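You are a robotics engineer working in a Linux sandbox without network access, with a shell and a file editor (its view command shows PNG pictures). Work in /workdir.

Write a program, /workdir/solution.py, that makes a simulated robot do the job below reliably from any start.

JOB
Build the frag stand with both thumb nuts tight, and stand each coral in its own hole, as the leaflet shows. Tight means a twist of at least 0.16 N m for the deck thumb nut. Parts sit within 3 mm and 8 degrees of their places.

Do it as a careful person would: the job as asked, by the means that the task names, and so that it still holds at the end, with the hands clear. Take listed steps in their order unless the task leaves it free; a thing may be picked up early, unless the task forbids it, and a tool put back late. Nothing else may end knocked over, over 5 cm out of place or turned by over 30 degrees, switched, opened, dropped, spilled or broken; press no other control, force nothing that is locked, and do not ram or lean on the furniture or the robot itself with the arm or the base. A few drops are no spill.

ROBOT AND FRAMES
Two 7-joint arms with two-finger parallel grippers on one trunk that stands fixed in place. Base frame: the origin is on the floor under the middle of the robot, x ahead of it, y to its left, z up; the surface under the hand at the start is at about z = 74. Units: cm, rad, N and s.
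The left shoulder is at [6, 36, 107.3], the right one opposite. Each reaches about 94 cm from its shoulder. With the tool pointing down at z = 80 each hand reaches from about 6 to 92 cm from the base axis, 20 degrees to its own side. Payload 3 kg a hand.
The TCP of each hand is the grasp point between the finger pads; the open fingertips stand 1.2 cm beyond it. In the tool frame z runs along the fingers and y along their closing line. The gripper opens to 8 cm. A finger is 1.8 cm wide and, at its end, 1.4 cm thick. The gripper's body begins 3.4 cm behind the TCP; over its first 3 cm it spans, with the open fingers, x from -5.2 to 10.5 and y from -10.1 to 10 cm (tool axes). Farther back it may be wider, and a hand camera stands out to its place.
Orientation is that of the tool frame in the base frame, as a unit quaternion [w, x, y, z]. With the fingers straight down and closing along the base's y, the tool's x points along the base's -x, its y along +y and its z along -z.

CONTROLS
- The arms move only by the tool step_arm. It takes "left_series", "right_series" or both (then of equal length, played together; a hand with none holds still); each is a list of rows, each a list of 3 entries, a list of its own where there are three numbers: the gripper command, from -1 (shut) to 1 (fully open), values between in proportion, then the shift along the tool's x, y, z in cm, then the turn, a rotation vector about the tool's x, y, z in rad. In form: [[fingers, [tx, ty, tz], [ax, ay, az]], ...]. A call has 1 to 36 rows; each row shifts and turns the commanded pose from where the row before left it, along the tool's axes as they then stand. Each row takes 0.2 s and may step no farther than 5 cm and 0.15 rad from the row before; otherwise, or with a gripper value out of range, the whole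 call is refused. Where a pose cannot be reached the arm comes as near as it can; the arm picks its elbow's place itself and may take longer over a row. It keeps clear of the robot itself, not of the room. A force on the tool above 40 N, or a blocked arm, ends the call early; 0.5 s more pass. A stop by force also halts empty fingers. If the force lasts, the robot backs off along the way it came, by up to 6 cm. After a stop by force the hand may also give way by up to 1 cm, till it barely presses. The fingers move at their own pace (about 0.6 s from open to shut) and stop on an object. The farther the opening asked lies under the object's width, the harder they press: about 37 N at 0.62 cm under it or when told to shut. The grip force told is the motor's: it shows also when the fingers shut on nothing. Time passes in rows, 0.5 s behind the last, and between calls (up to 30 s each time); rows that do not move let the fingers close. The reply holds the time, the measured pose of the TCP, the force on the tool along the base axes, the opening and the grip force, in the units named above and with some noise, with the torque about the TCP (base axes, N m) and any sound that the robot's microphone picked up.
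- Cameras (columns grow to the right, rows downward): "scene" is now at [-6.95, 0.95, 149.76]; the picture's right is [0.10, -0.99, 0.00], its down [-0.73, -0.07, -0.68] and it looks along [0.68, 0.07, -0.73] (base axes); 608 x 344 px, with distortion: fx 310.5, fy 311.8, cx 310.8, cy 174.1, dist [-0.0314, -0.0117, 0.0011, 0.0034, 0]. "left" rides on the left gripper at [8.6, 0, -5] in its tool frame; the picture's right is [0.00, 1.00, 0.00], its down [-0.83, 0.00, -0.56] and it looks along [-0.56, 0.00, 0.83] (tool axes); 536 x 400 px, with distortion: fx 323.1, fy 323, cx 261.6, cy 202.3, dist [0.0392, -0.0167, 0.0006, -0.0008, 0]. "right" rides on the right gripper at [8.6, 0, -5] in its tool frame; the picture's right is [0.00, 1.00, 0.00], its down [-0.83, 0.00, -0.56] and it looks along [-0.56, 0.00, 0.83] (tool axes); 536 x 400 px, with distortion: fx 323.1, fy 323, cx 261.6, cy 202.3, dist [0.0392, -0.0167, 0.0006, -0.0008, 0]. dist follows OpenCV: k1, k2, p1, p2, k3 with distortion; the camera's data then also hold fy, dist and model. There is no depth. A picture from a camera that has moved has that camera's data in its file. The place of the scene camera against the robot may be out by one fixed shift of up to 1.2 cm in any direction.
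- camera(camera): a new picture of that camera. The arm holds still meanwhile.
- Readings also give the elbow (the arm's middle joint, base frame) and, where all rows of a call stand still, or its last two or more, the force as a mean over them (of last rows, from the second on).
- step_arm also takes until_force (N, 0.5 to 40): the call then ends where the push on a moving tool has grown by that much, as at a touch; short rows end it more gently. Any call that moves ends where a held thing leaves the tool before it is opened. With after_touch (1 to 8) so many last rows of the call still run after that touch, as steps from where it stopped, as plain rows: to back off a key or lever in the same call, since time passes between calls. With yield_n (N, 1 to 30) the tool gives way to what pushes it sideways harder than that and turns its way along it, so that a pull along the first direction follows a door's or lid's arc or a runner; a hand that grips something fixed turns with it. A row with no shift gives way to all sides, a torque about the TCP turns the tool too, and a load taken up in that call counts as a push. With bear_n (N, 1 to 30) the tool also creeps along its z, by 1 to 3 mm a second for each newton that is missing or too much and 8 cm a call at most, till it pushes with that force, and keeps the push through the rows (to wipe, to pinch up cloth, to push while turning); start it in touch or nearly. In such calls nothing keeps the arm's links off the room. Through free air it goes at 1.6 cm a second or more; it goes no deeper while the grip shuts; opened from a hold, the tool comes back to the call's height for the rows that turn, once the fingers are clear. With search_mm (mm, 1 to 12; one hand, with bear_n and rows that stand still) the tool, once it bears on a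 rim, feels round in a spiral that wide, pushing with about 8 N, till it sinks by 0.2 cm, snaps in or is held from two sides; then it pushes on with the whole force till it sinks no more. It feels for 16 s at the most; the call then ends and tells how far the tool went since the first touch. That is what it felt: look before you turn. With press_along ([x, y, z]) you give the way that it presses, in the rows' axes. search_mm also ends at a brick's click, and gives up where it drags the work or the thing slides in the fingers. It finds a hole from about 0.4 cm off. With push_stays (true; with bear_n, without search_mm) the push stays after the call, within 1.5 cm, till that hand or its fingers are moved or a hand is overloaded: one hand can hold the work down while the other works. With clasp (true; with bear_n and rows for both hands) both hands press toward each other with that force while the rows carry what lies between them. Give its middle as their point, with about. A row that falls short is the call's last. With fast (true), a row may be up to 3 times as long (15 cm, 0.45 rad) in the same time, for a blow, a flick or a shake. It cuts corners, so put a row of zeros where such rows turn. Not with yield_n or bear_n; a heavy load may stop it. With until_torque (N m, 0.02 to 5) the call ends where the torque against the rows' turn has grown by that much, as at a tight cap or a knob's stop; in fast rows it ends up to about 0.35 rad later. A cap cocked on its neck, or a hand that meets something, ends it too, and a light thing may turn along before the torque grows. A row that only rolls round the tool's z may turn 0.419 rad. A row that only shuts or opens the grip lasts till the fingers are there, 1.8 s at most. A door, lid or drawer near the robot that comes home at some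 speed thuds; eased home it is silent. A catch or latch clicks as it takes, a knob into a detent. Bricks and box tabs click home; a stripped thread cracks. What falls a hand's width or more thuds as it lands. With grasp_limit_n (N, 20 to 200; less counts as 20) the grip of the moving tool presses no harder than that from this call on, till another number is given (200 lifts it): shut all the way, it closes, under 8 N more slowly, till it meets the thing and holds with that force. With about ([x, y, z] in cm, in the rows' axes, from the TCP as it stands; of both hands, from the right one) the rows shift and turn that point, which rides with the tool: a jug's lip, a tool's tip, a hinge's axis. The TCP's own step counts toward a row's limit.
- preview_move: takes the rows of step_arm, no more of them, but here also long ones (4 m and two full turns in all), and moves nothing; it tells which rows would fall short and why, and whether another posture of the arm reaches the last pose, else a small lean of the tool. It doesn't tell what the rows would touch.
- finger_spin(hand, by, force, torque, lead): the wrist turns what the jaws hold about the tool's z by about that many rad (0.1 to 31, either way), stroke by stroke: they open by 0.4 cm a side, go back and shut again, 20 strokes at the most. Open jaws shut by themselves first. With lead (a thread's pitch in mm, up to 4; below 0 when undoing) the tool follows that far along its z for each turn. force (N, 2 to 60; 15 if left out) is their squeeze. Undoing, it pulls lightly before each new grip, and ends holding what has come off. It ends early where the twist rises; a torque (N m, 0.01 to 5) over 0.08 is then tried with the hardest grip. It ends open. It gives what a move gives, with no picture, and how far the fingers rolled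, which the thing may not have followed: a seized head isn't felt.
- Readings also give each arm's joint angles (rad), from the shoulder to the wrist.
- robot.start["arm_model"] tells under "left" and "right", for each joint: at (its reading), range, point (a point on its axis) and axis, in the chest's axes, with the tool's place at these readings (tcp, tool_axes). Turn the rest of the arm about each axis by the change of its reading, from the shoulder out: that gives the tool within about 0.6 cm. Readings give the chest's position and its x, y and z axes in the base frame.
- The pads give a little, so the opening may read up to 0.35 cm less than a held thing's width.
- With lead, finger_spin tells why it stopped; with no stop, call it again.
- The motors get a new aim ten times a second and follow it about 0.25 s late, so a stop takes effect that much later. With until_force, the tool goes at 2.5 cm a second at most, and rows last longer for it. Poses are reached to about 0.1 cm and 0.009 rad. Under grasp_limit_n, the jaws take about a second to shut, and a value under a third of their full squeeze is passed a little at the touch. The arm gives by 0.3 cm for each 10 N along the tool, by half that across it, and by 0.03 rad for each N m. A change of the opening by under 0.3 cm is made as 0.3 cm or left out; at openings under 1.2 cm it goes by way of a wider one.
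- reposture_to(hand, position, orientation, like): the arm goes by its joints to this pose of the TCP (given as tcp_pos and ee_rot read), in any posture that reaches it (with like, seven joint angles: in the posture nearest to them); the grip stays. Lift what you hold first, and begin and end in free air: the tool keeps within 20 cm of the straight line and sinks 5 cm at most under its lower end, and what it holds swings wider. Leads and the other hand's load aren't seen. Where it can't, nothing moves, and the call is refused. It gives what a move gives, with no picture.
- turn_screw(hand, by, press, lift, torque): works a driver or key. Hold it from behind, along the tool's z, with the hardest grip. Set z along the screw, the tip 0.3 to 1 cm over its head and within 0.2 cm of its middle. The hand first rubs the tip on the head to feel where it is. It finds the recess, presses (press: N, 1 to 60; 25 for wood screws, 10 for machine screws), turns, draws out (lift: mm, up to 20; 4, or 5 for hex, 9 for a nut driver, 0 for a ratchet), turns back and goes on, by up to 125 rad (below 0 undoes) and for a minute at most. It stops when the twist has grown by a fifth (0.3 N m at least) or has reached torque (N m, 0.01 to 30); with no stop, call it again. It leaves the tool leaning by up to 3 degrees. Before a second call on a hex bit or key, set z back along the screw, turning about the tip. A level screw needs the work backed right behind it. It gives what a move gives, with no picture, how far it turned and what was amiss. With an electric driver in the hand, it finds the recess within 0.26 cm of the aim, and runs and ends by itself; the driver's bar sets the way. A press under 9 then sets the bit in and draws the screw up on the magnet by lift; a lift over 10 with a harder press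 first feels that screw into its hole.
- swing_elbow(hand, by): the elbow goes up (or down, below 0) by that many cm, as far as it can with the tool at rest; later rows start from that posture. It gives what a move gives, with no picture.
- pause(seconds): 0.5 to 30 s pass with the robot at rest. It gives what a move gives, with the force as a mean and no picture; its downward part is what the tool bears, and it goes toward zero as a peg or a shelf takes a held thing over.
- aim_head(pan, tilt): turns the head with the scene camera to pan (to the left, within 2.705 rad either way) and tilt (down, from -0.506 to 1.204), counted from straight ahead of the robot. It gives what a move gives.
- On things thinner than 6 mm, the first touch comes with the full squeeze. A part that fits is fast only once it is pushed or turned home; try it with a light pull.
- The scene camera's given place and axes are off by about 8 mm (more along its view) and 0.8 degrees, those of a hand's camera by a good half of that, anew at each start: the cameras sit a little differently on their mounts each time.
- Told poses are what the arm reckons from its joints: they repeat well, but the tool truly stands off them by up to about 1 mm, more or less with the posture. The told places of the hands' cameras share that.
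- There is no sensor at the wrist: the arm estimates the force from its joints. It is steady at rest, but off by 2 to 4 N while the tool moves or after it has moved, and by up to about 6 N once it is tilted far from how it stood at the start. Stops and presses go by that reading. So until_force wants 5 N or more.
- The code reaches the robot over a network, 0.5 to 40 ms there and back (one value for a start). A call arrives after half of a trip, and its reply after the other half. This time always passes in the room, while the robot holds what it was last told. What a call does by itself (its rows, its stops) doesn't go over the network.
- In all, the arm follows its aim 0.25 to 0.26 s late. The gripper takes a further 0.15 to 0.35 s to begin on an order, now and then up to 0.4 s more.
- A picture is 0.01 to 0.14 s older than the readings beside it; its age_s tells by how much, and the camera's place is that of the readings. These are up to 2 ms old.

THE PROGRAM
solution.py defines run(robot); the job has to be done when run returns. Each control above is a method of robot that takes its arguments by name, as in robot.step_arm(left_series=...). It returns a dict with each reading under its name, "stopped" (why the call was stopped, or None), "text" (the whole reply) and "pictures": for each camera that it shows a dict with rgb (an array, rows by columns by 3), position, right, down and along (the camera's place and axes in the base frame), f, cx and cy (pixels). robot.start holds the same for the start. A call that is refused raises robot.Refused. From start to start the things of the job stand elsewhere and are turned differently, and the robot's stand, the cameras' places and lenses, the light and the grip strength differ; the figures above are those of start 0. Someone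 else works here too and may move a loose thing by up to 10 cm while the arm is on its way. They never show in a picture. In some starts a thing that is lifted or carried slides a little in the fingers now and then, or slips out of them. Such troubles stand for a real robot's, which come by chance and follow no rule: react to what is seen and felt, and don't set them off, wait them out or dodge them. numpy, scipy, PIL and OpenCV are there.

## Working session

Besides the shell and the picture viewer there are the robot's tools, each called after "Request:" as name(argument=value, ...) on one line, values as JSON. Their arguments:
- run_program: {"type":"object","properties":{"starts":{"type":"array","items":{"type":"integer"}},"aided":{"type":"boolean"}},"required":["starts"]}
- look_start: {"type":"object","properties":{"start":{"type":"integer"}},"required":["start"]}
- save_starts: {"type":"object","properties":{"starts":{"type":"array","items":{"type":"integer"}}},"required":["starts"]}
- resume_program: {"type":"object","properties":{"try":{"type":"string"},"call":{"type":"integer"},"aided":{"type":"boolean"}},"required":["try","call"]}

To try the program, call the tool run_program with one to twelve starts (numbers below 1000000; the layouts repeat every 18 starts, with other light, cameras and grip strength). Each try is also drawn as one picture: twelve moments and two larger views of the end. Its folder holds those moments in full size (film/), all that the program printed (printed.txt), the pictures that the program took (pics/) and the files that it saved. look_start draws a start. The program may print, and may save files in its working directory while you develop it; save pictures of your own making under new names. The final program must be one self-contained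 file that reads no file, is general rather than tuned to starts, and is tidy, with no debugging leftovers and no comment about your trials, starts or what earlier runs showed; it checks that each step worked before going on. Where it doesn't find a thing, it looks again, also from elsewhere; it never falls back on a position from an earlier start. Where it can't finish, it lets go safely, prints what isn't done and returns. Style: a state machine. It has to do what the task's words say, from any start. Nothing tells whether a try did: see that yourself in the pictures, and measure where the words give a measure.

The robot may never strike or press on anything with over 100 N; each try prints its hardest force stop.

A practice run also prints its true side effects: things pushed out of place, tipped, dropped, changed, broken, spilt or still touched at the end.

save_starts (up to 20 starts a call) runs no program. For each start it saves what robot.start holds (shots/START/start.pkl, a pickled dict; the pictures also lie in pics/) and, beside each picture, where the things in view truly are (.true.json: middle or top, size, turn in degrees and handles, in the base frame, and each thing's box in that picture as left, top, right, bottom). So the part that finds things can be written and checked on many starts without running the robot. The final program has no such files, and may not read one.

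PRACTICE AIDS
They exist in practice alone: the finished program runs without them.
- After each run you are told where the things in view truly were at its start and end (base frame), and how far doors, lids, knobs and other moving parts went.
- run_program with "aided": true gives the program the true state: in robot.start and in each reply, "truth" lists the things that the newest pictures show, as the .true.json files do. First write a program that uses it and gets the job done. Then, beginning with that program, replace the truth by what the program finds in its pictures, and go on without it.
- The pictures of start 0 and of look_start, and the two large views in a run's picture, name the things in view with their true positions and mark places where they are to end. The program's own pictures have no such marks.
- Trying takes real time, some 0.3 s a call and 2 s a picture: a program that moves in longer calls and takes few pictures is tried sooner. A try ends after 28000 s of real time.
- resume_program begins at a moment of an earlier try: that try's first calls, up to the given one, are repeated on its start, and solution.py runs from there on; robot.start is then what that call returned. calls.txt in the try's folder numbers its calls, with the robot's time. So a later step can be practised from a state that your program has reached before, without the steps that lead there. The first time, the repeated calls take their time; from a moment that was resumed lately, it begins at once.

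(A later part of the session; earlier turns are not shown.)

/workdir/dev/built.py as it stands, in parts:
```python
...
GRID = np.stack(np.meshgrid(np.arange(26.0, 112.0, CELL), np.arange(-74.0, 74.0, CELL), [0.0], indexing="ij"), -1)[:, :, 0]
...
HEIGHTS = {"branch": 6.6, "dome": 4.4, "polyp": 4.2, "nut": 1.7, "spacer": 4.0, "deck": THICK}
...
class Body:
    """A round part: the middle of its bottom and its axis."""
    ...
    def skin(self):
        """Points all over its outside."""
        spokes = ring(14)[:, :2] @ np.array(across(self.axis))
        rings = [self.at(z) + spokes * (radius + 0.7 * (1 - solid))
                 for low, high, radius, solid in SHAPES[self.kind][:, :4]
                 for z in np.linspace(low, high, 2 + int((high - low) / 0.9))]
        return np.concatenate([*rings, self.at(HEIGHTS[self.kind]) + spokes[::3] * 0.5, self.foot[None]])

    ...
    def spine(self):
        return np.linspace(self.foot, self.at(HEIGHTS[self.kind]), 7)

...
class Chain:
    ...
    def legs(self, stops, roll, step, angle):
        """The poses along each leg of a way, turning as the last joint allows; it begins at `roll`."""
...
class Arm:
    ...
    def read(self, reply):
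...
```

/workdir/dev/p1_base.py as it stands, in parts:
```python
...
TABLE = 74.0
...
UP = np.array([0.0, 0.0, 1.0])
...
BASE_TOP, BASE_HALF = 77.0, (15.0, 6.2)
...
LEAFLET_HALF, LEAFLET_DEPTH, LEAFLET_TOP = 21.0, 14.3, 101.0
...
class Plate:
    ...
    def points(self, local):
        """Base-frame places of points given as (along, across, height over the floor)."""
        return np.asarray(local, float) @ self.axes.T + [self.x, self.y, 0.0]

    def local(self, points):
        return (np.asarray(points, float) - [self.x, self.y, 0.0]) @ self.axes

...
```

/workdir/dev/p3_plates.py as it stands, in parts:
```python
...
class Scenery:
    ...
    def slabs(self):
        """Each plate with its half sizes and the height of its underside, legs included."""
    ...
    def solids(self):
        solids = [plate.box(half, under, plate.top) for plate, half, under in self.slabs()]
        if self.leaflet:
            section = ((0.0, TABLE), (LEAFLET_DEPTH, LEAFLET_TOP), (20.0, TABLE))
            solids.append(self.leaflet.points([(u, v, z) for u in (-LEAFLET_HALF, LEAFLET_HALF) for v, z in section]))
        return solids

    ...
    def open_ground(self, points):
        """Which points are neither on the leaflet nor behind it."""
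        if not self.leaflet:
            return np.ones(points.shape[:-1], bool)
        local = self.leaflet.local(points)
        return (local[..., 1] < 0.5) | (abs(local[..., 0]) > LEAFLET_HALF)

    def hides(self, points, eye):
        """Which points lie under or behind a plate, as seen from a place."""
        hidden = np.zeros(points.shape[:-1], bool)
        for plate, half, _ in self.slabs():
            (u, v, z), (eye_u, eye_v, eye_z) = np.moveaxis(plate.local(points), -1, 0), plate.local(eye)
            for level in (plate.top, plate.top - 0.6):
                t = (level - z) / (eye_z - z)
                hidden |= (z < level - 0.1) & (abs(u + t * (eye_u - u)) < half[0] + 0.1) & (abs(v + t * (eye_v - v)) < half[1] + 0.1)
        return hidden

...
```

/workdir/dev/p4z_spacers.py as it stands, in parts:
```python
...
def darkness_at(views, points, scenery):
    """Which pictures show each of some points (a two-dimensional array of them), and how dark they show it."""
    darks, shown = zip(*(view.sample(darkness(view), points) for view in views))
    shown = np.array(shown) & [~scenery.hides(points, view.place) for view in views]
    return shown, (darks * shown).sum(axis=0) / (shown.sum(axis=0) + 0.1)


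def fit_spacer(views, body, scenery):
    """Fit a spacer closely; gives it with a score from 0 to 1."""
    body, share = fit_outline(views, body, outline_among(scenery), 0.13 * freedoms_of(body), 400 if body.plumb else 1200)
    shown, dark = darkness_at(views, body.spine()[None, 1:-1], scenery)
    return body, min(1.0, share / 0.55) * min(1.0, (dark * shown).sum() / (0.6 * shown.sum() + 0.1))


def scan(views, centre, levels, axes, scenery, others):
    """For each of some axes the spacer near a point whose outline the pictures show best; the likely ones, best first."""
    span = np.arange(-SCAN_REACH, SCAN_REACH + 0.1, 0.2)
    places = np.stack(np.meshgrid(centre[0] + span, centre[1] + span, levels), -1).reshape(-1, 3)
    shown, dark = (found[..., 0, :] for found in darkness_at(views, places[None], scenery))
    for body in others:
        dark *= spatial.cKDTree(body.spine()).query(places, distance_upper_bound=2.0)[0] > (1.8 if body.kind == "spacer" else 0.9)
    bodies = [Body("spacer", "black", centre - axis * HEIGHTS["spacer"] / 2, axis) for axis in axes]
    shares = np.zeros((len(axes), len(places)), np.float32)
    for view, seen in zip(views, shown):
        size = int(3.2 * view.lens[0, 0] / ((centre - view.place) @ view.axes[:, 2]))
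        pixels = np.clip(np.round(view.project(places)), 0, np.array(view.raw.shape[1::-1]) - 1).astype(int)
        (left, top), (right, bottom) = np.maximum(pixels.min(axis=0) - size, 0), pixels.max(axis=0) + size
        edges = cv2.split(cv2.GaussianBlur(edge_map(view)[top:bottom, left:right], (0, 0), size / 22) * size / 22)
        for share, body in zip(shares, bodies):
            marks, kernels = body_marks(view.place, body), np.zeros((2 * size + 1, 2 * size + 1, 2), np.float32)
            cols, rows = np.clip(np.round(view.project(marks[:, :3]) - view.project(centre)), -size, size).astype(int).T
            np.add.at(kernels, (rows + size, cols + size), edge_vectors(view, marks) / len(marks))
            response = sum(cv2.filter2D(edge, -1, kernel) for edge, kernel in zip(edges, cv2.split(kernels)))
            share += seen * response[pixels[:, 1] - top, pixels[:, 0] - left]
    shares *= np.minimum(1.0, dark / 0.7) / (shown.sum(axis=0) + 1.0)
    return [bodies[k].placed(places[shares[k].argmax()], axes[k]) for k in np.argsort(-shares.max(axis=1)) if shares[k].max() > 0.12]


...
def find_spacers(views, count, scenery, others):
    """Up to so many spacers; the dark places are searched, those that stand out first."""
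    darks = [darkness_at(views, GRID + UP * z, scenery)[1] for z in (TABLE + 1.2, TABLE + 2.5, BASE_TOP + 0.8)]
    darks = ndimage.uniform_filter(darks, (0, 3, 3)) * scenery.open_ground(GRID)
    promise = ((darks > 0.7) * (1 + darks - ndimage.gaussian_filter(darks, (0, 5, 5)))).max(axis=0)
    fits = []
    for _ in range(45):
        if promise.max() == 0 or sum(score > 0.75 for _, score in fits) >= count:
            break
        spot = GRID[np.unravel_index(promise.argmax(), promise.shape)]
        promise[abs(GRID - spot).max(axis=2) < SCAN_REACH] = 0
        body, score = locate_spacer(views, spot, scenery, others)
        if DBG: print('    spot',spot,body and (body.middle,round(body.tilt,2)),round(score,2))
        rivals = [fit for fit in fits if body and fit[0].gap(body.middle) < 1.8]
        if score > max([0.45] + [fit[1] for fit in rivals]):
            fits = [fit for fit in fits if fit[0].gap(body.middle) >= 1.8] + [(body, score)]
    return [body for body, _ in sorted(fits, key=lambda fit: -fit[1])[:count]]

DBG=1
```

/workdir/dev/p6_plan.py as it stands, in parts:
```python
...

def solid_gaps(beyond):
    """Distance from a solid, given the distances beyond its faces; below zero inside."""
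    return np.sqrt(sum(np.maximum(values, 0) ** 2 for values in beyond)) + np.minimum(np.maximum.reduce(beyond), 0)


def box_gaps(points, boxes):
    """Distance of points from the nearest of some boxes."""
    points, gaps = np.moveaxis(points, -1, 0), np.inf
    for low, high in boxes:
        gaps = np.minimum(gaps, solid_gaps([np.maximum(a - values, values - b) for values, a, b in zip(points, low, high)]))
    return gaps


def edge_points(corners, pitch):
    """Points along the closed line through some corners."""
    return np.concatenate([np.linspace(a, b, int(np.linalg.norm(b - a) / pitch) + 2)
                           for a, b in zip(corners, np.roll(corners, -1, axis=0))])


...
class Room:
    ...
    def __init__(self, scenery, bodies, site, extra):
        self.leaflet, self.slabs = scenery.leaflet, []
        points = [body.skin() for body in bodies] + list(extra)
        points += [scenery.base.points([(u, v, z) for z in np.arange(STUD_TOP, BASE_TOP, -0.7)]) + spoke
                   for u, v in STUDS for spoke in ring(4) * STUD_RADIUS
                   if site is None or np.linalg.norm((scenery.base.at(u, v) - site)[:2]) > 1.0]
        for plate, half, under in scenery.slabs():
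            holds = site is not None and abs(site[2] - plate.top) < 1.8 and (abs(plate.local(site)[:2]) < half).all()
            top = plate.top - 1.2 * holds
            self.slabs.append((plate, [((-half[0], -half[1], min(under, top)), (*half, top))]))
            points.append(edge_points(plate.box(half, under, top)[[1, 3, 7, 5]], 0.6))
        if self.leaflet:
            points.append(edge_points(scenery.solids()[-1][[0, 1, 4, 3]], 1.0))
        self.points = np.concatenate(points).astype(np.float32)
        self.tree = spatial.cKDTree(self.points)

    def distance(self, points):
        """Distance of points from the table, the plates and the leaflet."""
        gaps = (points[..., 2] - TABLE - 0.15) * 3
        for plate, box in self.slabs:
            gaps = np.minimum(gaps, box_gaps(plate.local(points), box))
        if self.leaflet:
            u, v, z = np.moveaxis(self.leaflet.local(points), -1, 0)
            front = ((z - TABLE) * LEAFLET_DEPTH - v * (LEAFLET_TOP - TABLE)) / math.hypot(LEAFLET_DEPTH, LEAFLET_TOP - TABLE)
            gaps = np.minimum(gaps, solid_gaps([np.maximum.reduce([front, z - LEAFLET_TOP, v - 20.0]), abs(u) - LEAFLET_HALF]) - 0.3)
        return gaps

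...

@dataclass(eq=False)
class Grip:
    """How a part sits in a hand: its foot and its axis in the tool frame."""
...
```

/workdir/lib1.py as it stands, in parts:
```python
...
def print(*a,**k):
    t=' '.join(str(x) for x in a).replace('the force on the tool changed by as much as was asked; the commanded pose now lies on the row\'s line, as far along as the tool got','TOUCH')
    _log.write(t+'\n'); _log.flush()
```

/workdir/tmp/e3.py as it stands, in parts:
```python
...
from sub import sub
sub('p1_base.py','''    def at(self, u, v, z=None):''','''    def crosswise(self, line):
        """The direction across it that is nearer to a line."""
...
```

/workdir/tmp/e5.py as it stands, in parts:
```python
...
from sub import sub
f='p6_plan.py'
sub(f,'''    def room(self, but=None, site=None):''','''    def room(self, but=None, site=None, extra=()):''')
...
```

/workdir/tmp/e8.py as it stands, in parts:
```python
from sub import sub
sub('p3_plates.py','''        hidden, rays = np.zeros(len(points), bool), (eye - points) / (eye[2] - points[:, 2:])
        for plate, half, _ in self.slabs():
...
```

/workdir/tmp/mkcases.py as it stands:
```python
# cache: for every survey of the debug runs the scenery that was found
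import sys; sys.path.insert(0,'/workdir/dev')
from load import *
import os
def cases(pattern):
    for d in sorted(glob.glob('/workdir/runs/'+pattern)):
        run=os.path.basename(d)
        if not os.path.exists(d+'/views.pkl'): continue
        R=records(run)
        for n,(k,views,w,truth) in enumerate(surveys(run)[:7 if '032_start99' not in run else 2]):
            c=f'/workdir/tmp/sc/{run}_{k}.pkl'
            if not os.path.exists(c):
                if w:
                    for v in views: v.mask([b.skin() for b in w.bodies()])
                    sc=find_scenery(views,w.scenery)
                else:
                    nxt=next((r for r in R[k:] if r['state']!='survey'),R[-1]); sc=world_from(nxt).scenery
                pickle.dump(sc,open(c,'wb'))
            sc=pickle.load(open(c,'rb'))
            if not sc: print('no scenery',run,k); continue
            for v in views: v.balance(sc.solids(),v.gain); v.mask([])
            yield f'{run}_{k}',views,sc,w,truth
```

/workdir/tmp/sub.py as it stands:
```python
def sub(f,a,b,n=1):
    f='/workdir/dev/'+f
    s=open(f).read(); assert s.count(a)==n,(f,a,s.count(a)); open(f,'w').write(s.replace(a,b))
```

```bash
cd /workdir && cat > tmp/e9.py <<'E'
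from sub import sub
import re
# move the gap helpers to the geometry part
s=open('/workdir/dev/p6_plan.py').read()
a=s.index('def solid_gaps'); b=s.index('def edge_points'); block=s[a:b]
open('/workdir/dev/p6_plan.py','w').write(s[:a]+s[b:])
sub('p1_base.py','@dataclass(eq=False)\nclass Plate:',block+'@dataclass(eq=False)\nclass Plate:')
sub('p3_plates.py','''    def hides(self''','''    def leaflet_gaps(self, points):
        if not self.leaflet:
            return np.full(points.shape[:-1], np.inf)
        u, v, z = np.moveaxis(self.leaflet.local(points), -1, 0)
        front = ((z - TABLE) * LEAFLET_DEPTH - v * (LEAFLET_TOP - TABLE)) / math.hypot(LEAFLET_DEPTH, LEAFLET_TOP - TABLE)
        return solid_gaps([np.maximum.reduce([front, z - LEAFLET_TOP, v - 20.0]), abs(u) - LEAFLET_HALF])

    def gaps(self, points):
        """Distance of points from the table, the leaflet and the plates without their legs."""
        plates = [box_gaps(plate.local(points), [((-half[0], -half[1], plate.top - 0.6), (*half, plate.top))])
                  for plate, half, _ in self.slabs()]
        return np.minimum.reduce([points[..., 2] - TABLE, self.leaflet_gaps(points), *plates])

    def hides(self''')
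sub('p6_plan.py','''        gaps = (points[..., 2] - TABLE - 0.15) * 3
''','''        gaps = np.minimum((points[..., 2] - TABLE - 0.15) * 3, self.scenery.leaflet_gaps(points) - 0.3)
''')
s=open('/workdir/dev/p6_plan.py').read()
a=s.index('        if self.leaflet:\n            u, v, z'); b=s.index('        return gaps\n\n    def clearance')
open('/workdir/dev/p6_plan.py','w').write(s[:a]+s[b:])
sub('p6_plan.py','self.leaflet, self.slabs = scenery.leaflet, []','self.scenery, self.slabs = scenery, []')
sub('p6_plan.py','        if self.leaflet:\n','        if scenery.leaflet:\n')
sub('p4z_spacers.py','''    shown, dark = darkness_at(views, body.spine()[None, 1:-1], scenery)
    return body, min(1.0, share / 0.55) * min(1.0, (dark * shown).sum() / (0.6 * shown.sum() + 0.1))
''','''    shown, dark = darkness_at(views, body.spine()[None, 1:-1], scenery)
    rests = scenery.gaps(body.skin()).min() < 0.4 and scenery.gaps(body.spine()[2:-2]).min() > 0.7
    return body, rests * min(1.0, share / 0.55) * min(1.0, (dark * shown).sum() / (0.6 * shown.sum() + 0.1))
''')
sub('p4z_spacers.py','''    for body in others:
        dark *=''','''    dark *= scenery.gaps(places) > 0.8
    for body in others:
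        dark *=''')
sub('p4z_spacers.py','''    darks = [darkness_at(views, GRID + UP * z, scenery)[1] for z in (TABLE + 1.2, TABLE + 2.5, BASE_TOP + 0.8)]
    darks = ndimage.uniform_filter(darks, (0, 3, 3)) * scenery.open_ground(GRID)
    promise = ((darks > 0.7) * (1 + darks - ndimage.gaussian_filter(darks, (0, 5, 5)))).max(axis=0)
    fits = []
''','''    promise, fits = np.zeros(GRID.shape[:2]), []
    for places in (GRID + UP * z for z in (TABLE + 1.1, TABLE + 2.2, BASE_TOP + 1.0)):
        dark = ndimage.uniform_filter(darkness_at(views, places, scenery)[1], 3)
        likely = (dark > 0.7) & (scenery.gaps(places) > 0.9) & (GRID[..., 0] > 33)
        promise = np.maximum(promise, likely * (1 + dark - ndimage.gaussian_filter(dark, 5)))
''')
sub('p4z_spacers.py',"if DBG: print(","if DBG and score>.3: print(")
E
(cd tmp; python3 e9.py); cat > tmp/t55.py <<'E'
import sys; sys.path.insert(0,'/workdir/tmp')
from mkcases import *
def others_of(truth):
    out=[]
    for k,L in truth.items():
        for t in L:
            if k.endswith(' coral') and t['tilt']<5:
                kind=k.split()[1]; out.append(Body(kind,'red',np.array(t['centre'])-UP*HEIGHTS[kind]/2,UP))
    return out
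if __name__=='__main__':
  for nm in sys.argv[1:]:
   for name,views,sc,w,truth in cases(nm.rsplit('_',1)[0]):
    if name!=nm: continue
    print(name,[(t['centre'],t['tilt']) for t in truth.get('deck spacer',[])]); t0=time.time()
    print([b.middle for b in find_spacers(views,3,sc,others_of(truth))],time.time()-t0)
E
(python3 tmp/t55.py 032_start97_22 032_start92_30 032_start94_26 032_start91_22 029_start86_24 > tmp/o1.txt 2>&1 &  python3 tmp/t55.py 032_start101_48 032_start96_40 032_start95_51 032_start99_0 029_start87_0 > tmp/o2.txt 2>&1; wait); cat tmp/o1.txt tmp/o2.txt
```

```text
032_start97_22 [([68.1, 2.1, 75.0], 90), ([58.4, -59.0, 76.0], 0)]
    spot [ 58.4 -58.4   0. ] (array([ 58.43, -58.98,  76.  ]), 0.0) 1.0
    spot [ 50.4 -55.2   0. ] (array([ 50.5 , -56.21,  75.56]), 0.61) 0.49
    spot [ 59.6 -28.    0. ] (array([ 60.15, -27.79,  78.02]), 1.31) 0.41
    spot [52.4 -4.   0. ] (array([52.07, -4.03, 75.06]), 1.3) 0.36
    spot [61.6 -2.8  0. ] (array([63.58, -1.  , 75.03]), 1.58) 0.59
    spot [68.8  0.4  0. ] (array([68.2 ,  2.11, 75.08]), 1.59) 0.78
    spot [ 86.4 -29.2   0. ] (array([ 86.24, -28.68,  77.76]), 1.04) 0.49
    spot [68.8  3.6  0. ] (array([68.2 ,  2.11, 75.08]), 1.59) 0.78
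    spot [65.2 -0.8  0. ] (array([68.19,  2.09, 75.08]), 1.6) 0.78
    spot [82. -2.  0.] (array([81.54, -1.66, 75.  ]), 1.22) 0.34
    spot [87.6 -6.   0. ] (array([87.09, -6.55, 77.81]), 1.25) 0.38
    spot [ 87.2 -14.4   0. ] (array([ 86.66, -14.98,  78.07]), 1.0) 0.64
    spot [87.6 -2.8  0. ] (array([87.39, -5.57, 77.75]), 0.95) 0.45
    spot [ 85.6 -23.2   0. ] (array([ 86.64, -20.06,  77.55]), 1.16) 0.64
    spot [ 86.  -17.6   0. ] (array([ 86.66, -14.98,  78.07]), 1.0) 0.66
    spot [41.2 20.4  0. ] (array([43.05, 23.54, 75.07]), 1.27) 0.41
    spot [68. -4.  0.] (array([65.  , -1.12, 75.03]), 1.27) 0.49
[array([ 58.43, -58.98,  76.  ]), array([68.2 ,  2.11, 75.08]), array([ 86.66, -14.98,  78.07])] 61.41659688949585
032_start92_30 [([60.5, -5.2, 75.0], 90), ([57.7, -23.2, 76.0], 0)]
    spot [ 57.6 -23.2   0. ] (array([ 57.62, -23.12,  76.  ]), 0.0) 1.0
    spot [110.4 -23.2   0. ] (array([110.58, -23.43,  78.08]), 0.93) 0.61
    spot [ 82.  -37.2   0. ] (array([ 82.84, -37.62,  76.06]), 1.23) 0.31
    spot [64.8  7.6  0. ] (array([65.56,  8.31, 75.01]), 1.64) 0.43
    spot [ 62.4 -19.6   0. ] (array([ 63.49, -19.39,  75.02]), 1.53) 0.52
    spot [ 51.2 -47.2   0. ] (array([ 50.9 , -45.88,  75.29]), 1.27) 0.32
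    spot [63.6 -2.4  0. ] (array([60.44, -5.13, 75.06]), 1.57) 0.99
    spot [63.2 -6.8  0. ] (array([60.43, -5.13, 75.06]), 1.55) 1.0
    spot [60.  -3.6  0. ] (array([60.44, -5.13, 75.06]), 1.57) 0.99
    spot [ 88.  -26.8   0. ] (array([ 87.39, -25.73,  77.26]), 1.56) 0.51
    spot [93.2 -4.4  0. ] (array([92.92, -5.31, 78.08]), 0.99) 0.48
    spot [ 91.2 -13.2   0. ] (array([ 90.92, -13.37,  77.77]), 1.04) 0.56
    spot [ 88. -22.   0.] (array([ 88.73, -22.41,  77.29]), 1.23) 0.57
    spot [ 89.2 -16.8   0. ] (array([ 90.75, -13.55,  78.04]), 1.0) 0.57
    spot [ 61.6 -73.6   0. ] (array([ 62.23, -73.73,  75.57]), 0.98) 0.44
    spot [59.6 -6.8  0. ] (array([60.44, -5.13, 75.06]), 1.57) 1.0
[array([ 57.62, -23.12,  76.  ]), array([60.43, -5.13, 75.06]), array([110.58, -23.43,  78.08])] 60.39869236946106
032_start94_26 [([68.1, 16.6, 76.2], 41), ([56.8, -33.4, 76.0], 0)]
    spot [ 56.8 -33.2   0. ] (array([ 56.74, -33.4 ,  76.  ]), 0.0) 1.0
    spot [ 64.  -16.8   0. ] (array([ 65.61, -17.67,  75.52]), 1.53) 0.36
    spot [ 86.4 -39.2   0. ] (array([ 84.86, -38.73,  75.04]), 1.26) 0.3
    spot [68.4 16.8  0. ] (array([68.11, 16.56, 75.93]), 0.71) 0.96
    spot [62.   9.2  0. ] (array([63.82, 11.18, 75.05]), 1.55) 0.55
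    spot [78.8 27.2  0. ] (array([79.51, 27.13, 75.04]), 1.26) 0.37
    spot [65.6 11.6  0. ] (array([68.25, 14.86, 75.06]), 1.05) 0.48
    spot [89.6 28.   0. ] (array([90.83, 28.38, 77.55]), 1.24) 0.37
    spot [ 88.4 -12.4   0. ] (array([ 89.64, -11.4 ,  77.8 ]), 0.86) 0.65
    spot [ 85.2 -65.6   0. ] (array([ 86.6 , -68.21,  75.52]), 1.14) 0.61
    spot [ 52.4 -74.    0. ] (array([ 52.45, -70.85,  75.03]), 1.12) 0.75
[array([ 56.74, -33.4 ,  76.  ]), array([68.11, 16.56, 75.93]), array([ 52.45, -70.85,  75.03])] 37.22134828567505
032_start91_22 [([62.9, -3.4, 75.0], 90), ([48.1, -38.3, 76.0], 0)]
    spot [ 47.6 -38.    0. ] (array([ 48.08, -38.33,  76.  ]), 0.0) 1.0
    spot [46.8  3.2  0. ] (array([47.83,  0.69, 78.06]), 1.53) 0.34
    spot [64.4 -2.8  0. ] (array([62.87, -3.41, 75.12]), 1.59) 0.87
    spot [48.4 -8.   0. ] (array([49.57, -5.28, 78.05]), 1.53) 0.48
    spot [56.8  5.6  0. ] (array([55.28,  4.75, 75.06]), 1.56) 0.69
    spot [49.6 33.2  0. ] (array([49.61, 33.55, 75.29]), 1.62) 0.34
    spot [61.2 -7.2  0. ] (array([62.89, -3.46, 75.1 ]), 1.58) 0.86
    spot [ 62.4 -42.    0. ] (array([ 63.28, -43.36,  75.73]), 0.43) 0.6
    spot [60.8 -3.2  0. ] (array([62.87, -3.41, 75.12]), 1.59) 0.87
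    spot [46.4 -1.2  0. ] (array([47.82,  0.76, 78.03]), 1.53) 0.34
    spot [ 78.8 -17.2   0. ] (array([ 78.68, -17.07,  77.53]), 0.94) 0.48
    spot [80.4  5.6  0. ] (array([80.06,  5.39, 77.76]), 0.97) 0.49
    spot [80.  -2.8  0. ] (array([79.28, -2.63, 78.02]), 1.04) 0.46
    spot [80.8  9.2  0. ] (array([79.93,  5.93, 78.05]), 0.98) 0.5
    spot [98.  53.6  0. ] (array([99.94, 52.84, 76.29]), 0.9) 0.68
    spot [78.8 -6.   0. ] (array([79.42, -4.58, 77.05]), 1.59) 0.42
    spot [ 78.4 -12.4   0. ] (array([ 78.66, -15.28,  77.04]), 1.63) 0.43
[array([ 48.08, -38.33,  76.  ]), array([62.87, -3.41, 75.12]), array([55.28,  4.75, 75.06])] 64.87875962257385
029_start86_24 [([62.4, 36.3, 76.0], 0), ([62.0, -39.3, 76.0], 0)]
    spot [62.8 36.4  0. ] (array([62.39, 36.27, 76.  ]), 0.0) 1.0
    spot [ 62.4 -39.2   0. ] (array([ 62.01, -39.22,  76.  ]), 0.0) 1.0
    spot [ 83.2 -16.8   0. ] (array([ 83.97, -14.96,  77.79]), 1.7) 0.6
    spot [88.4  6.4  0. ] (array([88.16,  6.34, 77.73]), 0.96) 0.33
    spot [86.8 -2.   0. ] (array([85.6 , -3.24, 78.01]), 0.88) 0.55
    spot [ 84.  -12.4   0. ] (array([ 83.84, -15.07,  78.04]), 1.34) 0.68
    spot [85.2 -5.6  0. ] (array([85.6 , -3.24, 78.01]), 0.88) 0.55
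    spot [85.2 -8.8  0. ] (array([85.17, -8.59, 77.23]), 1.63) 0.41
[array([62.39, 36.27, 76.  ]), array([ 62.01, -39.22,  76.  ]), array([ 83.84, -15.07,  78.04])] 58.45642924308777
032_start101_48 [([55.2, 5.2, 76.0], 56), ([64.5, -53.2, 76.0], 0)]
    spot [ 64.4 -53.6   0. ] (array([ 64.46, -53.22,  76.  ]), 0.0) 1.0
    spot [43.6 -3.6  0. ] (array([43.53, -3.48, 75.03]), 1.29) 0.38
    spot [62.8  2.4  0. ] (array([62.35,  1.84, 75.02]), 1.34) 0.45
    spot [54.8  6.   0. ] (array([55.29,  5.21, 75.88]), 0.95) 0.72
    spot [ 78.8 -33.6   0. ] (array([ 79.26, -32.43,  77.08]), 1.38) 0.59
    spot [59.2  2.8  0. ] (array([61.9 ,  2.06, 75.08]), 1.61) 0.51
    spot [ 82.4 -19.6   0. ] (array([ 82.02, -19.95,  78.11]), 0.85) 0.47
    spot [55.6  2.8  0. ] (array([55.27,  5.19, 75.98]), 0.97) 0.73
    spot [106.4 -21.2   0. ] (array([103.41, -21.58,  76.04]), 0.86) 0.65
    spot [ 80.8 -22.8   0. ] (array([ 81.59, -22.6 ,  78.09]), 0.87) 0.31
    spot [ 79.6 -29.2   0. ] (array([ 79.89, -29.02,  77.08]), 1.32) 0.4
    spot [ 80.4 -26.    0. ] (array([ 80.54, -26.57,  77.04]), 1.56) 0.42
[array([ 64.46, -53.22,  76.  ]), array([55.27,  5.19, 75.98]), array([103.41, -21.58,  76.04])] 58.01682496070862
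032_start96_40 [([71.6, 9.3, 79.0], 0), ([77.7, -22.9, 75.0], 90)]
    spot [83.2 24.   0. ] (array([83.7 , 23.98, 75.06]), 1.56) 0.36
    spot [ 61.2 -10.    0. ] (array([ 57.9 , -12.12,  75.53]), 0.54) 0.34
    spot [ 78.4 -21.2   0. ] (array([ 77.73, -22.95,  75.03]), 1.6) 0.95
    spot [72.8 10.4  0. ] (array([71.7 ,  9.26, 78.4 ]), 0.0) 0.37
    spot [ 76.8 -24.4   0. ] (array([ 77.73, -22.94,  75.03]), 1.6) 0.96
    spot [ 87.6 -24.4   0. ] (array([ 87.19, -24.85,  77.78]), 1.17) 0.69
    spot [ 88.8 -10.8   0. ] (array([ 88.73, -13.6 ,  77.79]), 1.02) 0.47
    spot [ 87.2 -18.4   0. ] (array([ 88.33, -16.86,  77.8 ]), 1.01) 0.63
    spot [73.2  7.2  0. ] (array([71.68,  9.26, 78.4 ]), 0.0) 0.38
    spot [ 87.6 -15.2   0. ] (array([ 88.6 , -14.73,  77.8 ]), 1.02) 0.55
[array([ 77.73, -22.94,  75.03]), array([ 87.19, -24.85,  77.78]), array([ 88.33, -16.86,  77.8 ])] 65.6260883808136
032_start95_51 [([71.7, 16.3, 75.0], 90), ([69.0, -3.8, 76.0], 0)]
    spot [40.4 10.   0. ] (array([40.65,  9.85, 75.09]), 1.17) 0.32
    spot [68.8 -3.6  0. ] (array([69.05, -3.87, 76.  ]), 0.0) 1.0
    spot [70.4 16.8  0. ] (array([71.81, 16.22, 75.01]), 1.58) 0.93
    spot [59.6 14.8  0. ] (array([59.15, 16.11, 75.28]), 1.57) 0.36
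    spot [74.  16.4  0. ] (array([71.81, 16.22, 75.01]), 1.58) 0.93
    spot [ 49.2 -71.6   0. ] (array([ 50.16, -73.02,  75.31]), 1.52) 0.6
    spot [ 80.4 -19.2   0. ] (array([ 79.89, -18.08,  77.79]), 1.65) 0.62
    spot [78.4 -4.4  0. ] (array([77.99, -4.62, 78.02]), 1.06) 0.53
    spot [78.4 -7.6  0. ] (array([77.96, -4.59, 78.05]), 1.2) 0.48
    spot [ 79.6 -14.    0. ] (array([ 79.91, -17.13,  77.29]), 1.56) 0.39
    spot [ 78.8 -10.8   0. ] (array([ 78.8 , -10.6 ,  78.08]), 1.02) 0.37
    spot [ 59.2 -74.    0. ] (array([ 57.29, -73.26,  75.58]), 1.37) 0.53
    spot [47.6  9.6  0. ] (array([48.63,  7.96, 78.05]), 1.55) 0.35
[array([69.05, -3.87, 76.  ]), array([71.81, 16.22, 75.01]), array([ 79.89, -18.08,  77.79])] 60.540037393569946
032_start99_0 [([78.4, 6.2, 76.0], 0), ([44.5, 7.2, 76.0], 0)]
    spot [68. -2.  0.] (array([66.41, -2.04, 75.54]), 1.62) 0.73
    spot [65.6 26.4  0. ] (array([64.21, 25.6 , 75.02]), 1.6) 0.5
    spot [ 90.8 -15.6   0. ] (array([ 91.21, -15.85,  75.05]), 1.2) 0.48
    spot [64.4 -2.8  0. ] (array([66.39, -2.06, 75.54]), 1.61) 0.73
    spot [44.4  7.2  0. ] (array([44.5 ,  7.22, 76.  ]), 0.0) 1.0
    spot [78.8  6.   0. ] (array([78.42,  6.12, 76.  ]), 0.0) 1.0
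    spot [47.6 25.6  0. ] (array([47.83, 25.28, 74.99]), 1.53) 0.41
    spot [58.8 -3.2  0. ] (array([58.85, -2.76, 75.03]), 1.53) 0.64
    spot [62.  26.4  0. ] (array([63.89, 25.94, 75.02]), 1.51) 0.53
    spot [55.2 26.   0. ] (array([56.44, 25.74, 75.  ]), 1.56) 0.73
    spot [54.8 21.6  0. ] (array([55.36, 24.54, 75.06]), 1.05) 0.6
    spot [87.2 -6.   0. ] (array([86.8 , -6.04, 77.5 ]), 1.0) 0.48
    spot [85.6  7.6  0. ] (array([85.35,  7.54, 77.49]), 0.98) 0.57
    spot [84.4 19.6  0. ] (array([84.2 , 17.96, 78.05]), 1.21) 0.5
    spot [85.2  2.4  0. ] (array([86.14,  0.73, 77.21]), 1.31) 0.5
    spot [ 42.4 -17.2   0. ] (array([ 42.2 , -16.16,  75.05]), 1.26) 0.32
    spot [85.6 -0.8  0. ] (array([85.95,  2.02, 77.5 ]), 0.93) 0.52
    spot [58.8 23.2  0. ] (array([56.34, 25.89, 75.28]), 1.55) 0.59
[array([44.5 ,  7.22, 76.  ]), array([78.42,  6.12, 76.  ]), array([66.41, -2.04, 75.54])] 64.1730477809906
029_start87_0 [([47.7, -6.7, 76.0], 0), ([54.4, -46.6, 76.0], 0)]
    spot [ 54.  -46.4   0. ] (array([ 54.32, -46.63,  76.  ]), 0.0) 1.0
    spot [71.6  4.4  0. ] (array([70.16,  4.44, 75.01]), 1.24) 0.46
    spot [48.  -6.8  0. ] (array([47.64, -6.7 , 76.  ]), 0.0) 1.0
    spot [ 83.6 -21.2   0. ] (array([ 86.15, -18.46,  78.05]), 1.65) 0.53
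    spot [ 49.6 -74.    0. ] (array([ 49.82, -75.6 ,  75.02]), 1.1) 0.74
    spot [61.6  5.2  0. ] (array([62.67,  4.81, 74.99]), 1.51) 0.66
    spot [ 60.4 -23.6   0. ] (array([ 61.64, -23.87,  74.99]), 1.56) 0.4
    spot [68.   4.8  0. ] (array([65.78,  4.47, 75.01]), 1.58) 0.6
    spot [ 72.4 -23.2   0. ] (array([ 70.02, -24.18,  75.25]), 1.3) 0.39
    spot [ 59.6 -73.6   0. ] (array([ 60.75, -75.09,  75.53]), 0.92) 0.55
    spot [90.   3.2  0. ] (array([89.98,  3.82, 77.77]), 0.91) 0.39
    spot [ 67.2 -73.6   0. ] (array([ 67.8, -74.8,  75.8]), 0.95) 0.5
    spot [ 63.2 -73.6   0. ] (array([ 60.75, -75.06,  75.56]), 0.93) 0.55
    spot [87.2 -6.4  0. ] (array([87.9 , -7.04, 77.25]), 1.56) 0.45
    spot [ 85.6 -18.    0. ] (array([ 86.2 , -18.49,  78.06]), 1.68) 0.6
    spot [ 43.6 -24.4   0. ] (array([ 43.16, -22.62,  75.07]), 1.28) 0.32
    spot [ 86.  -14.8   0. ] (array([ 86.07, -17.17,  78.04]), 1.09) 0.53
    spot [ 43.6 -21.2   0. ] (array([ 43.15, -21.78,  75.06]), 1.26) 0.32
    spot [86.8 -9.6  0. ] (array([ 86.94, -12.16,  77.28]), 1.56) 0.46
    spot [71.2  1.2  0. ] (array([70.31,  4.08, 74.96]), 1.45) 0.52
    spot [64.  2.  0.] (array([62.77,  4.66, 74.99]), 1.57) 0.54
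[array([ 54.32, -46.63,  76.  ]), array([47.64, -6.7 , 76.  ]), array([ 49.82, -75.6 ,  75.02])] 63.17167091369629
```

```bash
cd /workdir && wc -l dev/p*.py && cat dev/build.sh && cat dev/p1_base.py
```

```text
   152 dev/p1_base.py
   267 dev/p2_view.py
   278 dev/p3_plates.py
   298 dev/p4_parts.py
    88 dev/p4z_spacers.py
   259 dev/p5_arm.py
   523 dev/p6_plan.py
   524 dev/p7_job.py
  2389 total
#!/bin/bash
# build.sh [debug]
cd /workdir; cat dev/p[0-9]*.py > solution.py
if [ "$1" = debug ]; then cat dev/debug.py >> solution.py; python3 - >> solution.py <<'E'
import pickle
s=pickle.load(open('/workdir/shots/0/start.pkl','rb')); print('_MODEL =',repr({k:s[k] for k in('arm_model','chest position','chest axes')}))
E
[ -n "$2" ] && cat $2 >> solution.py
fi
python3 -c "import ast;ast.parse(open('/workdir/solution.py').read())"; wc -l solution.py
"""Build the frag stand and stand each coral in its hole.

The hand cameras survey the table and are calibrated on the holes of the white plates.  Each part
is found by fitting its shape to the pictures, taken with a grip that a collision model allows,
and felt into its place.  A state machine runs the steps in the leaflet's order and checks each.
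Lengths are in cm, angles in rad.
"""
import collections
import itertools
import math
from dataclasses import dataclass, field, replace

import cv2
import numpy as np
from scipy import ndimage, optimize, spatial
from scipy.spatial.transform import Rotation

# ---------------------------------------------------------------- the kit

TABLE = 74.0
HANDS = ("left", "right")
UP = np.array([0.0, 0.0, 1.0])

THICK = 0.8
BASE_TOP, BASE_HALF = 77.0, (15.0, 6.2)
STUDS, STUD_TOP, STUD_RADIUS = ((-13.5, 3.3), (13.5, 3.3)), 82.7, 0.3
BASE_HOLES = tuple((u, -3.7) for u in (-12.0, -7.2, -2.4, 2.4, 7.2, 12.0))
DECK_REST_TOP, DECK_TOP, DECK_HALF = 76.6, 81.8, (15.0, 2.5)
DECK_HOLES = tuple((u, 0.0) for u in (-9.2, -4.6, 0.0, 4.6, 9.2))
DECK_EYES = ((-13.5, 0.0), (13.5, 0.0))
REST_HALF = (14.0, 2.0)
STEM = 1.6
RACK_TOP, RACK_HALF = 76.4, (9.0, 6.0)
RACK_HOLES = tuple((u, v) for u in (-5.8, 0.0, 5.8) for v in (-3.0, 3.0))
BASE_BORES = tuple((u, v, 0.6) for u, v in BASE_HOLES)
DECK_BORES = tuple((u, v, 0.6) for u, v in DECK_HOLES) + tuple((u, v, 0.35) for u, v in DECK_EYES)
RACK_BORES = tuple((u, v, 0.7) for u, v in RACK_HOLES)
LEAFLET_HALF, LEAFLET_DEPTH, LEAFLET_TOP = 21.0, 14.3, 101.0


# ---------------------------------------------------------------- geometry

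def unit(v):
    return v / np.maximum(np.linalg.norm(v, axis=-1, keepdims=True), 1e-9)


def turn(vector):
    """Rotation matrix of a rotation vector."""
    return Rotation.from_rotvec(vector).as_matrix()


def turn_vector(matrix):
    return Rotation.from_matrix(matrix).as_rotvec()


def heading(angle):
    return np.array([math.cos(angle), math.sin(angle), 0.0])


def wrap(angle):
    return (angle + math.pi) % math.tau - math.pi


def pointing_down(yaw, pitch=0.0):
    """Tool axes with the fingers down; a positive pitch lowers the camera's side."""
    return turn(UP * yaw) @ turn([0.0, -pitch, 0.0]) @ np.diag([-1.0, 1.0, -1.0])


def across(axis):
    """Two unit vectors square to an axis and to each other."""
    x, y, z = axis
    sign = math.copysign(1.0, z)
    a = -1.0 / (sign + z)
    return (np.array([1.0 + sign * x * x * a, sign * x * y * a, -sign * x]),
            np.array([x * y * a, sign + y * y * a, -y]))


def ring(count):
    angles = np.arange(count) * math.tau / count
    return np.c_[np.cos(angles), np.sin(angles), np.zeros(count)]


def box_corners(low, high):
    return np.array(list(itertools.product(*zip(low, high))), float)


def solid_gaps(beyond):
    """Distance from a solid, given the distances beyond its faces; below zero inside."""
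    return np.sqrt(sum(np.maximum(values, 0) ** 2 for values in beyond)) + np.minimum(np.maximum.reduce(beyond), 0)


def box_gaps(points, boxes):
    """Distance of points from the nearest of some boxes."""
    points, gaps = np.moveaxis(points, -1, 0), np.inf
    for low, high in boxes:
        gaps = np.minimum(gaps, solid_gaps([np.maximum(a - values, values - b) for values, a, b in zip(points, low, high)]))
    return gaps


@dataclass(eq=False)
class Plate:
    """A level thing: the place of its middle, its turn and the height of its top."""
    x: float
    y: float
    yaw: float
    top: float

    @property
    def axes(self):
        return turn(UP * self.yaw)

    @property
    def middle(self):
        return np.array([self.x, self.y, self.top])

    def shifted(self, change):
        return Plate(self.x + change[0], self.y + change[1], self.yaw + change[5], self.top)

    def follow(self, other):
        self.x, self.y, self.yaw = other.x, other.y, other.yaw

    def crosswise(self, line):
        """The direction across it that is nearer to a line."""
        return self.axes[:, 1] * math.copysign(1.0, self.axes[:, 1] @ line)

    def at(self, u, v, z=None):
        return self.points([[u, v, self.top if z is None else z]])[0]

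    def points(self, local):
        """Base-frame places of points given as (along, across, height over the floor)."""
        return np.asarray(local, float) @ self.axes.T + [self.x, self.y, 0.0]

    def local(self, points):
        return (np.asarray(points, float) - [self.x, self.y, 0.0]) @ self.axes

    def box(self, half, low, high):
        return self.points(box_corners((-half[0], -half[1], low), (half[0], half[1], high)))


# A finger in slices: half its width, its thickness, and from where to where along the tool.
FINGER = ((0.9, 1.33, -0.6, 1.2), (0.95, 1.7, -1.1, -0.6), (1.0, 2.1, -1.6, -1.1), (1.05, 2.6, -3.4, -1.6))


def finger_boxes(opening):
    """Both fingers as boxes (low corner, high corner) in the tool frame."""
    boxes = []
    for half_x, thick, z0, z1 in FINGER:
        boxes.append(((-half_x, opening / 2, z0), (half_x, opening / 2 + thick, z1)))
        boxes.append(((-half_x, -opening / 2 - thick, z0), (half_x, -opening / 2, z1)))
    return boxes
```

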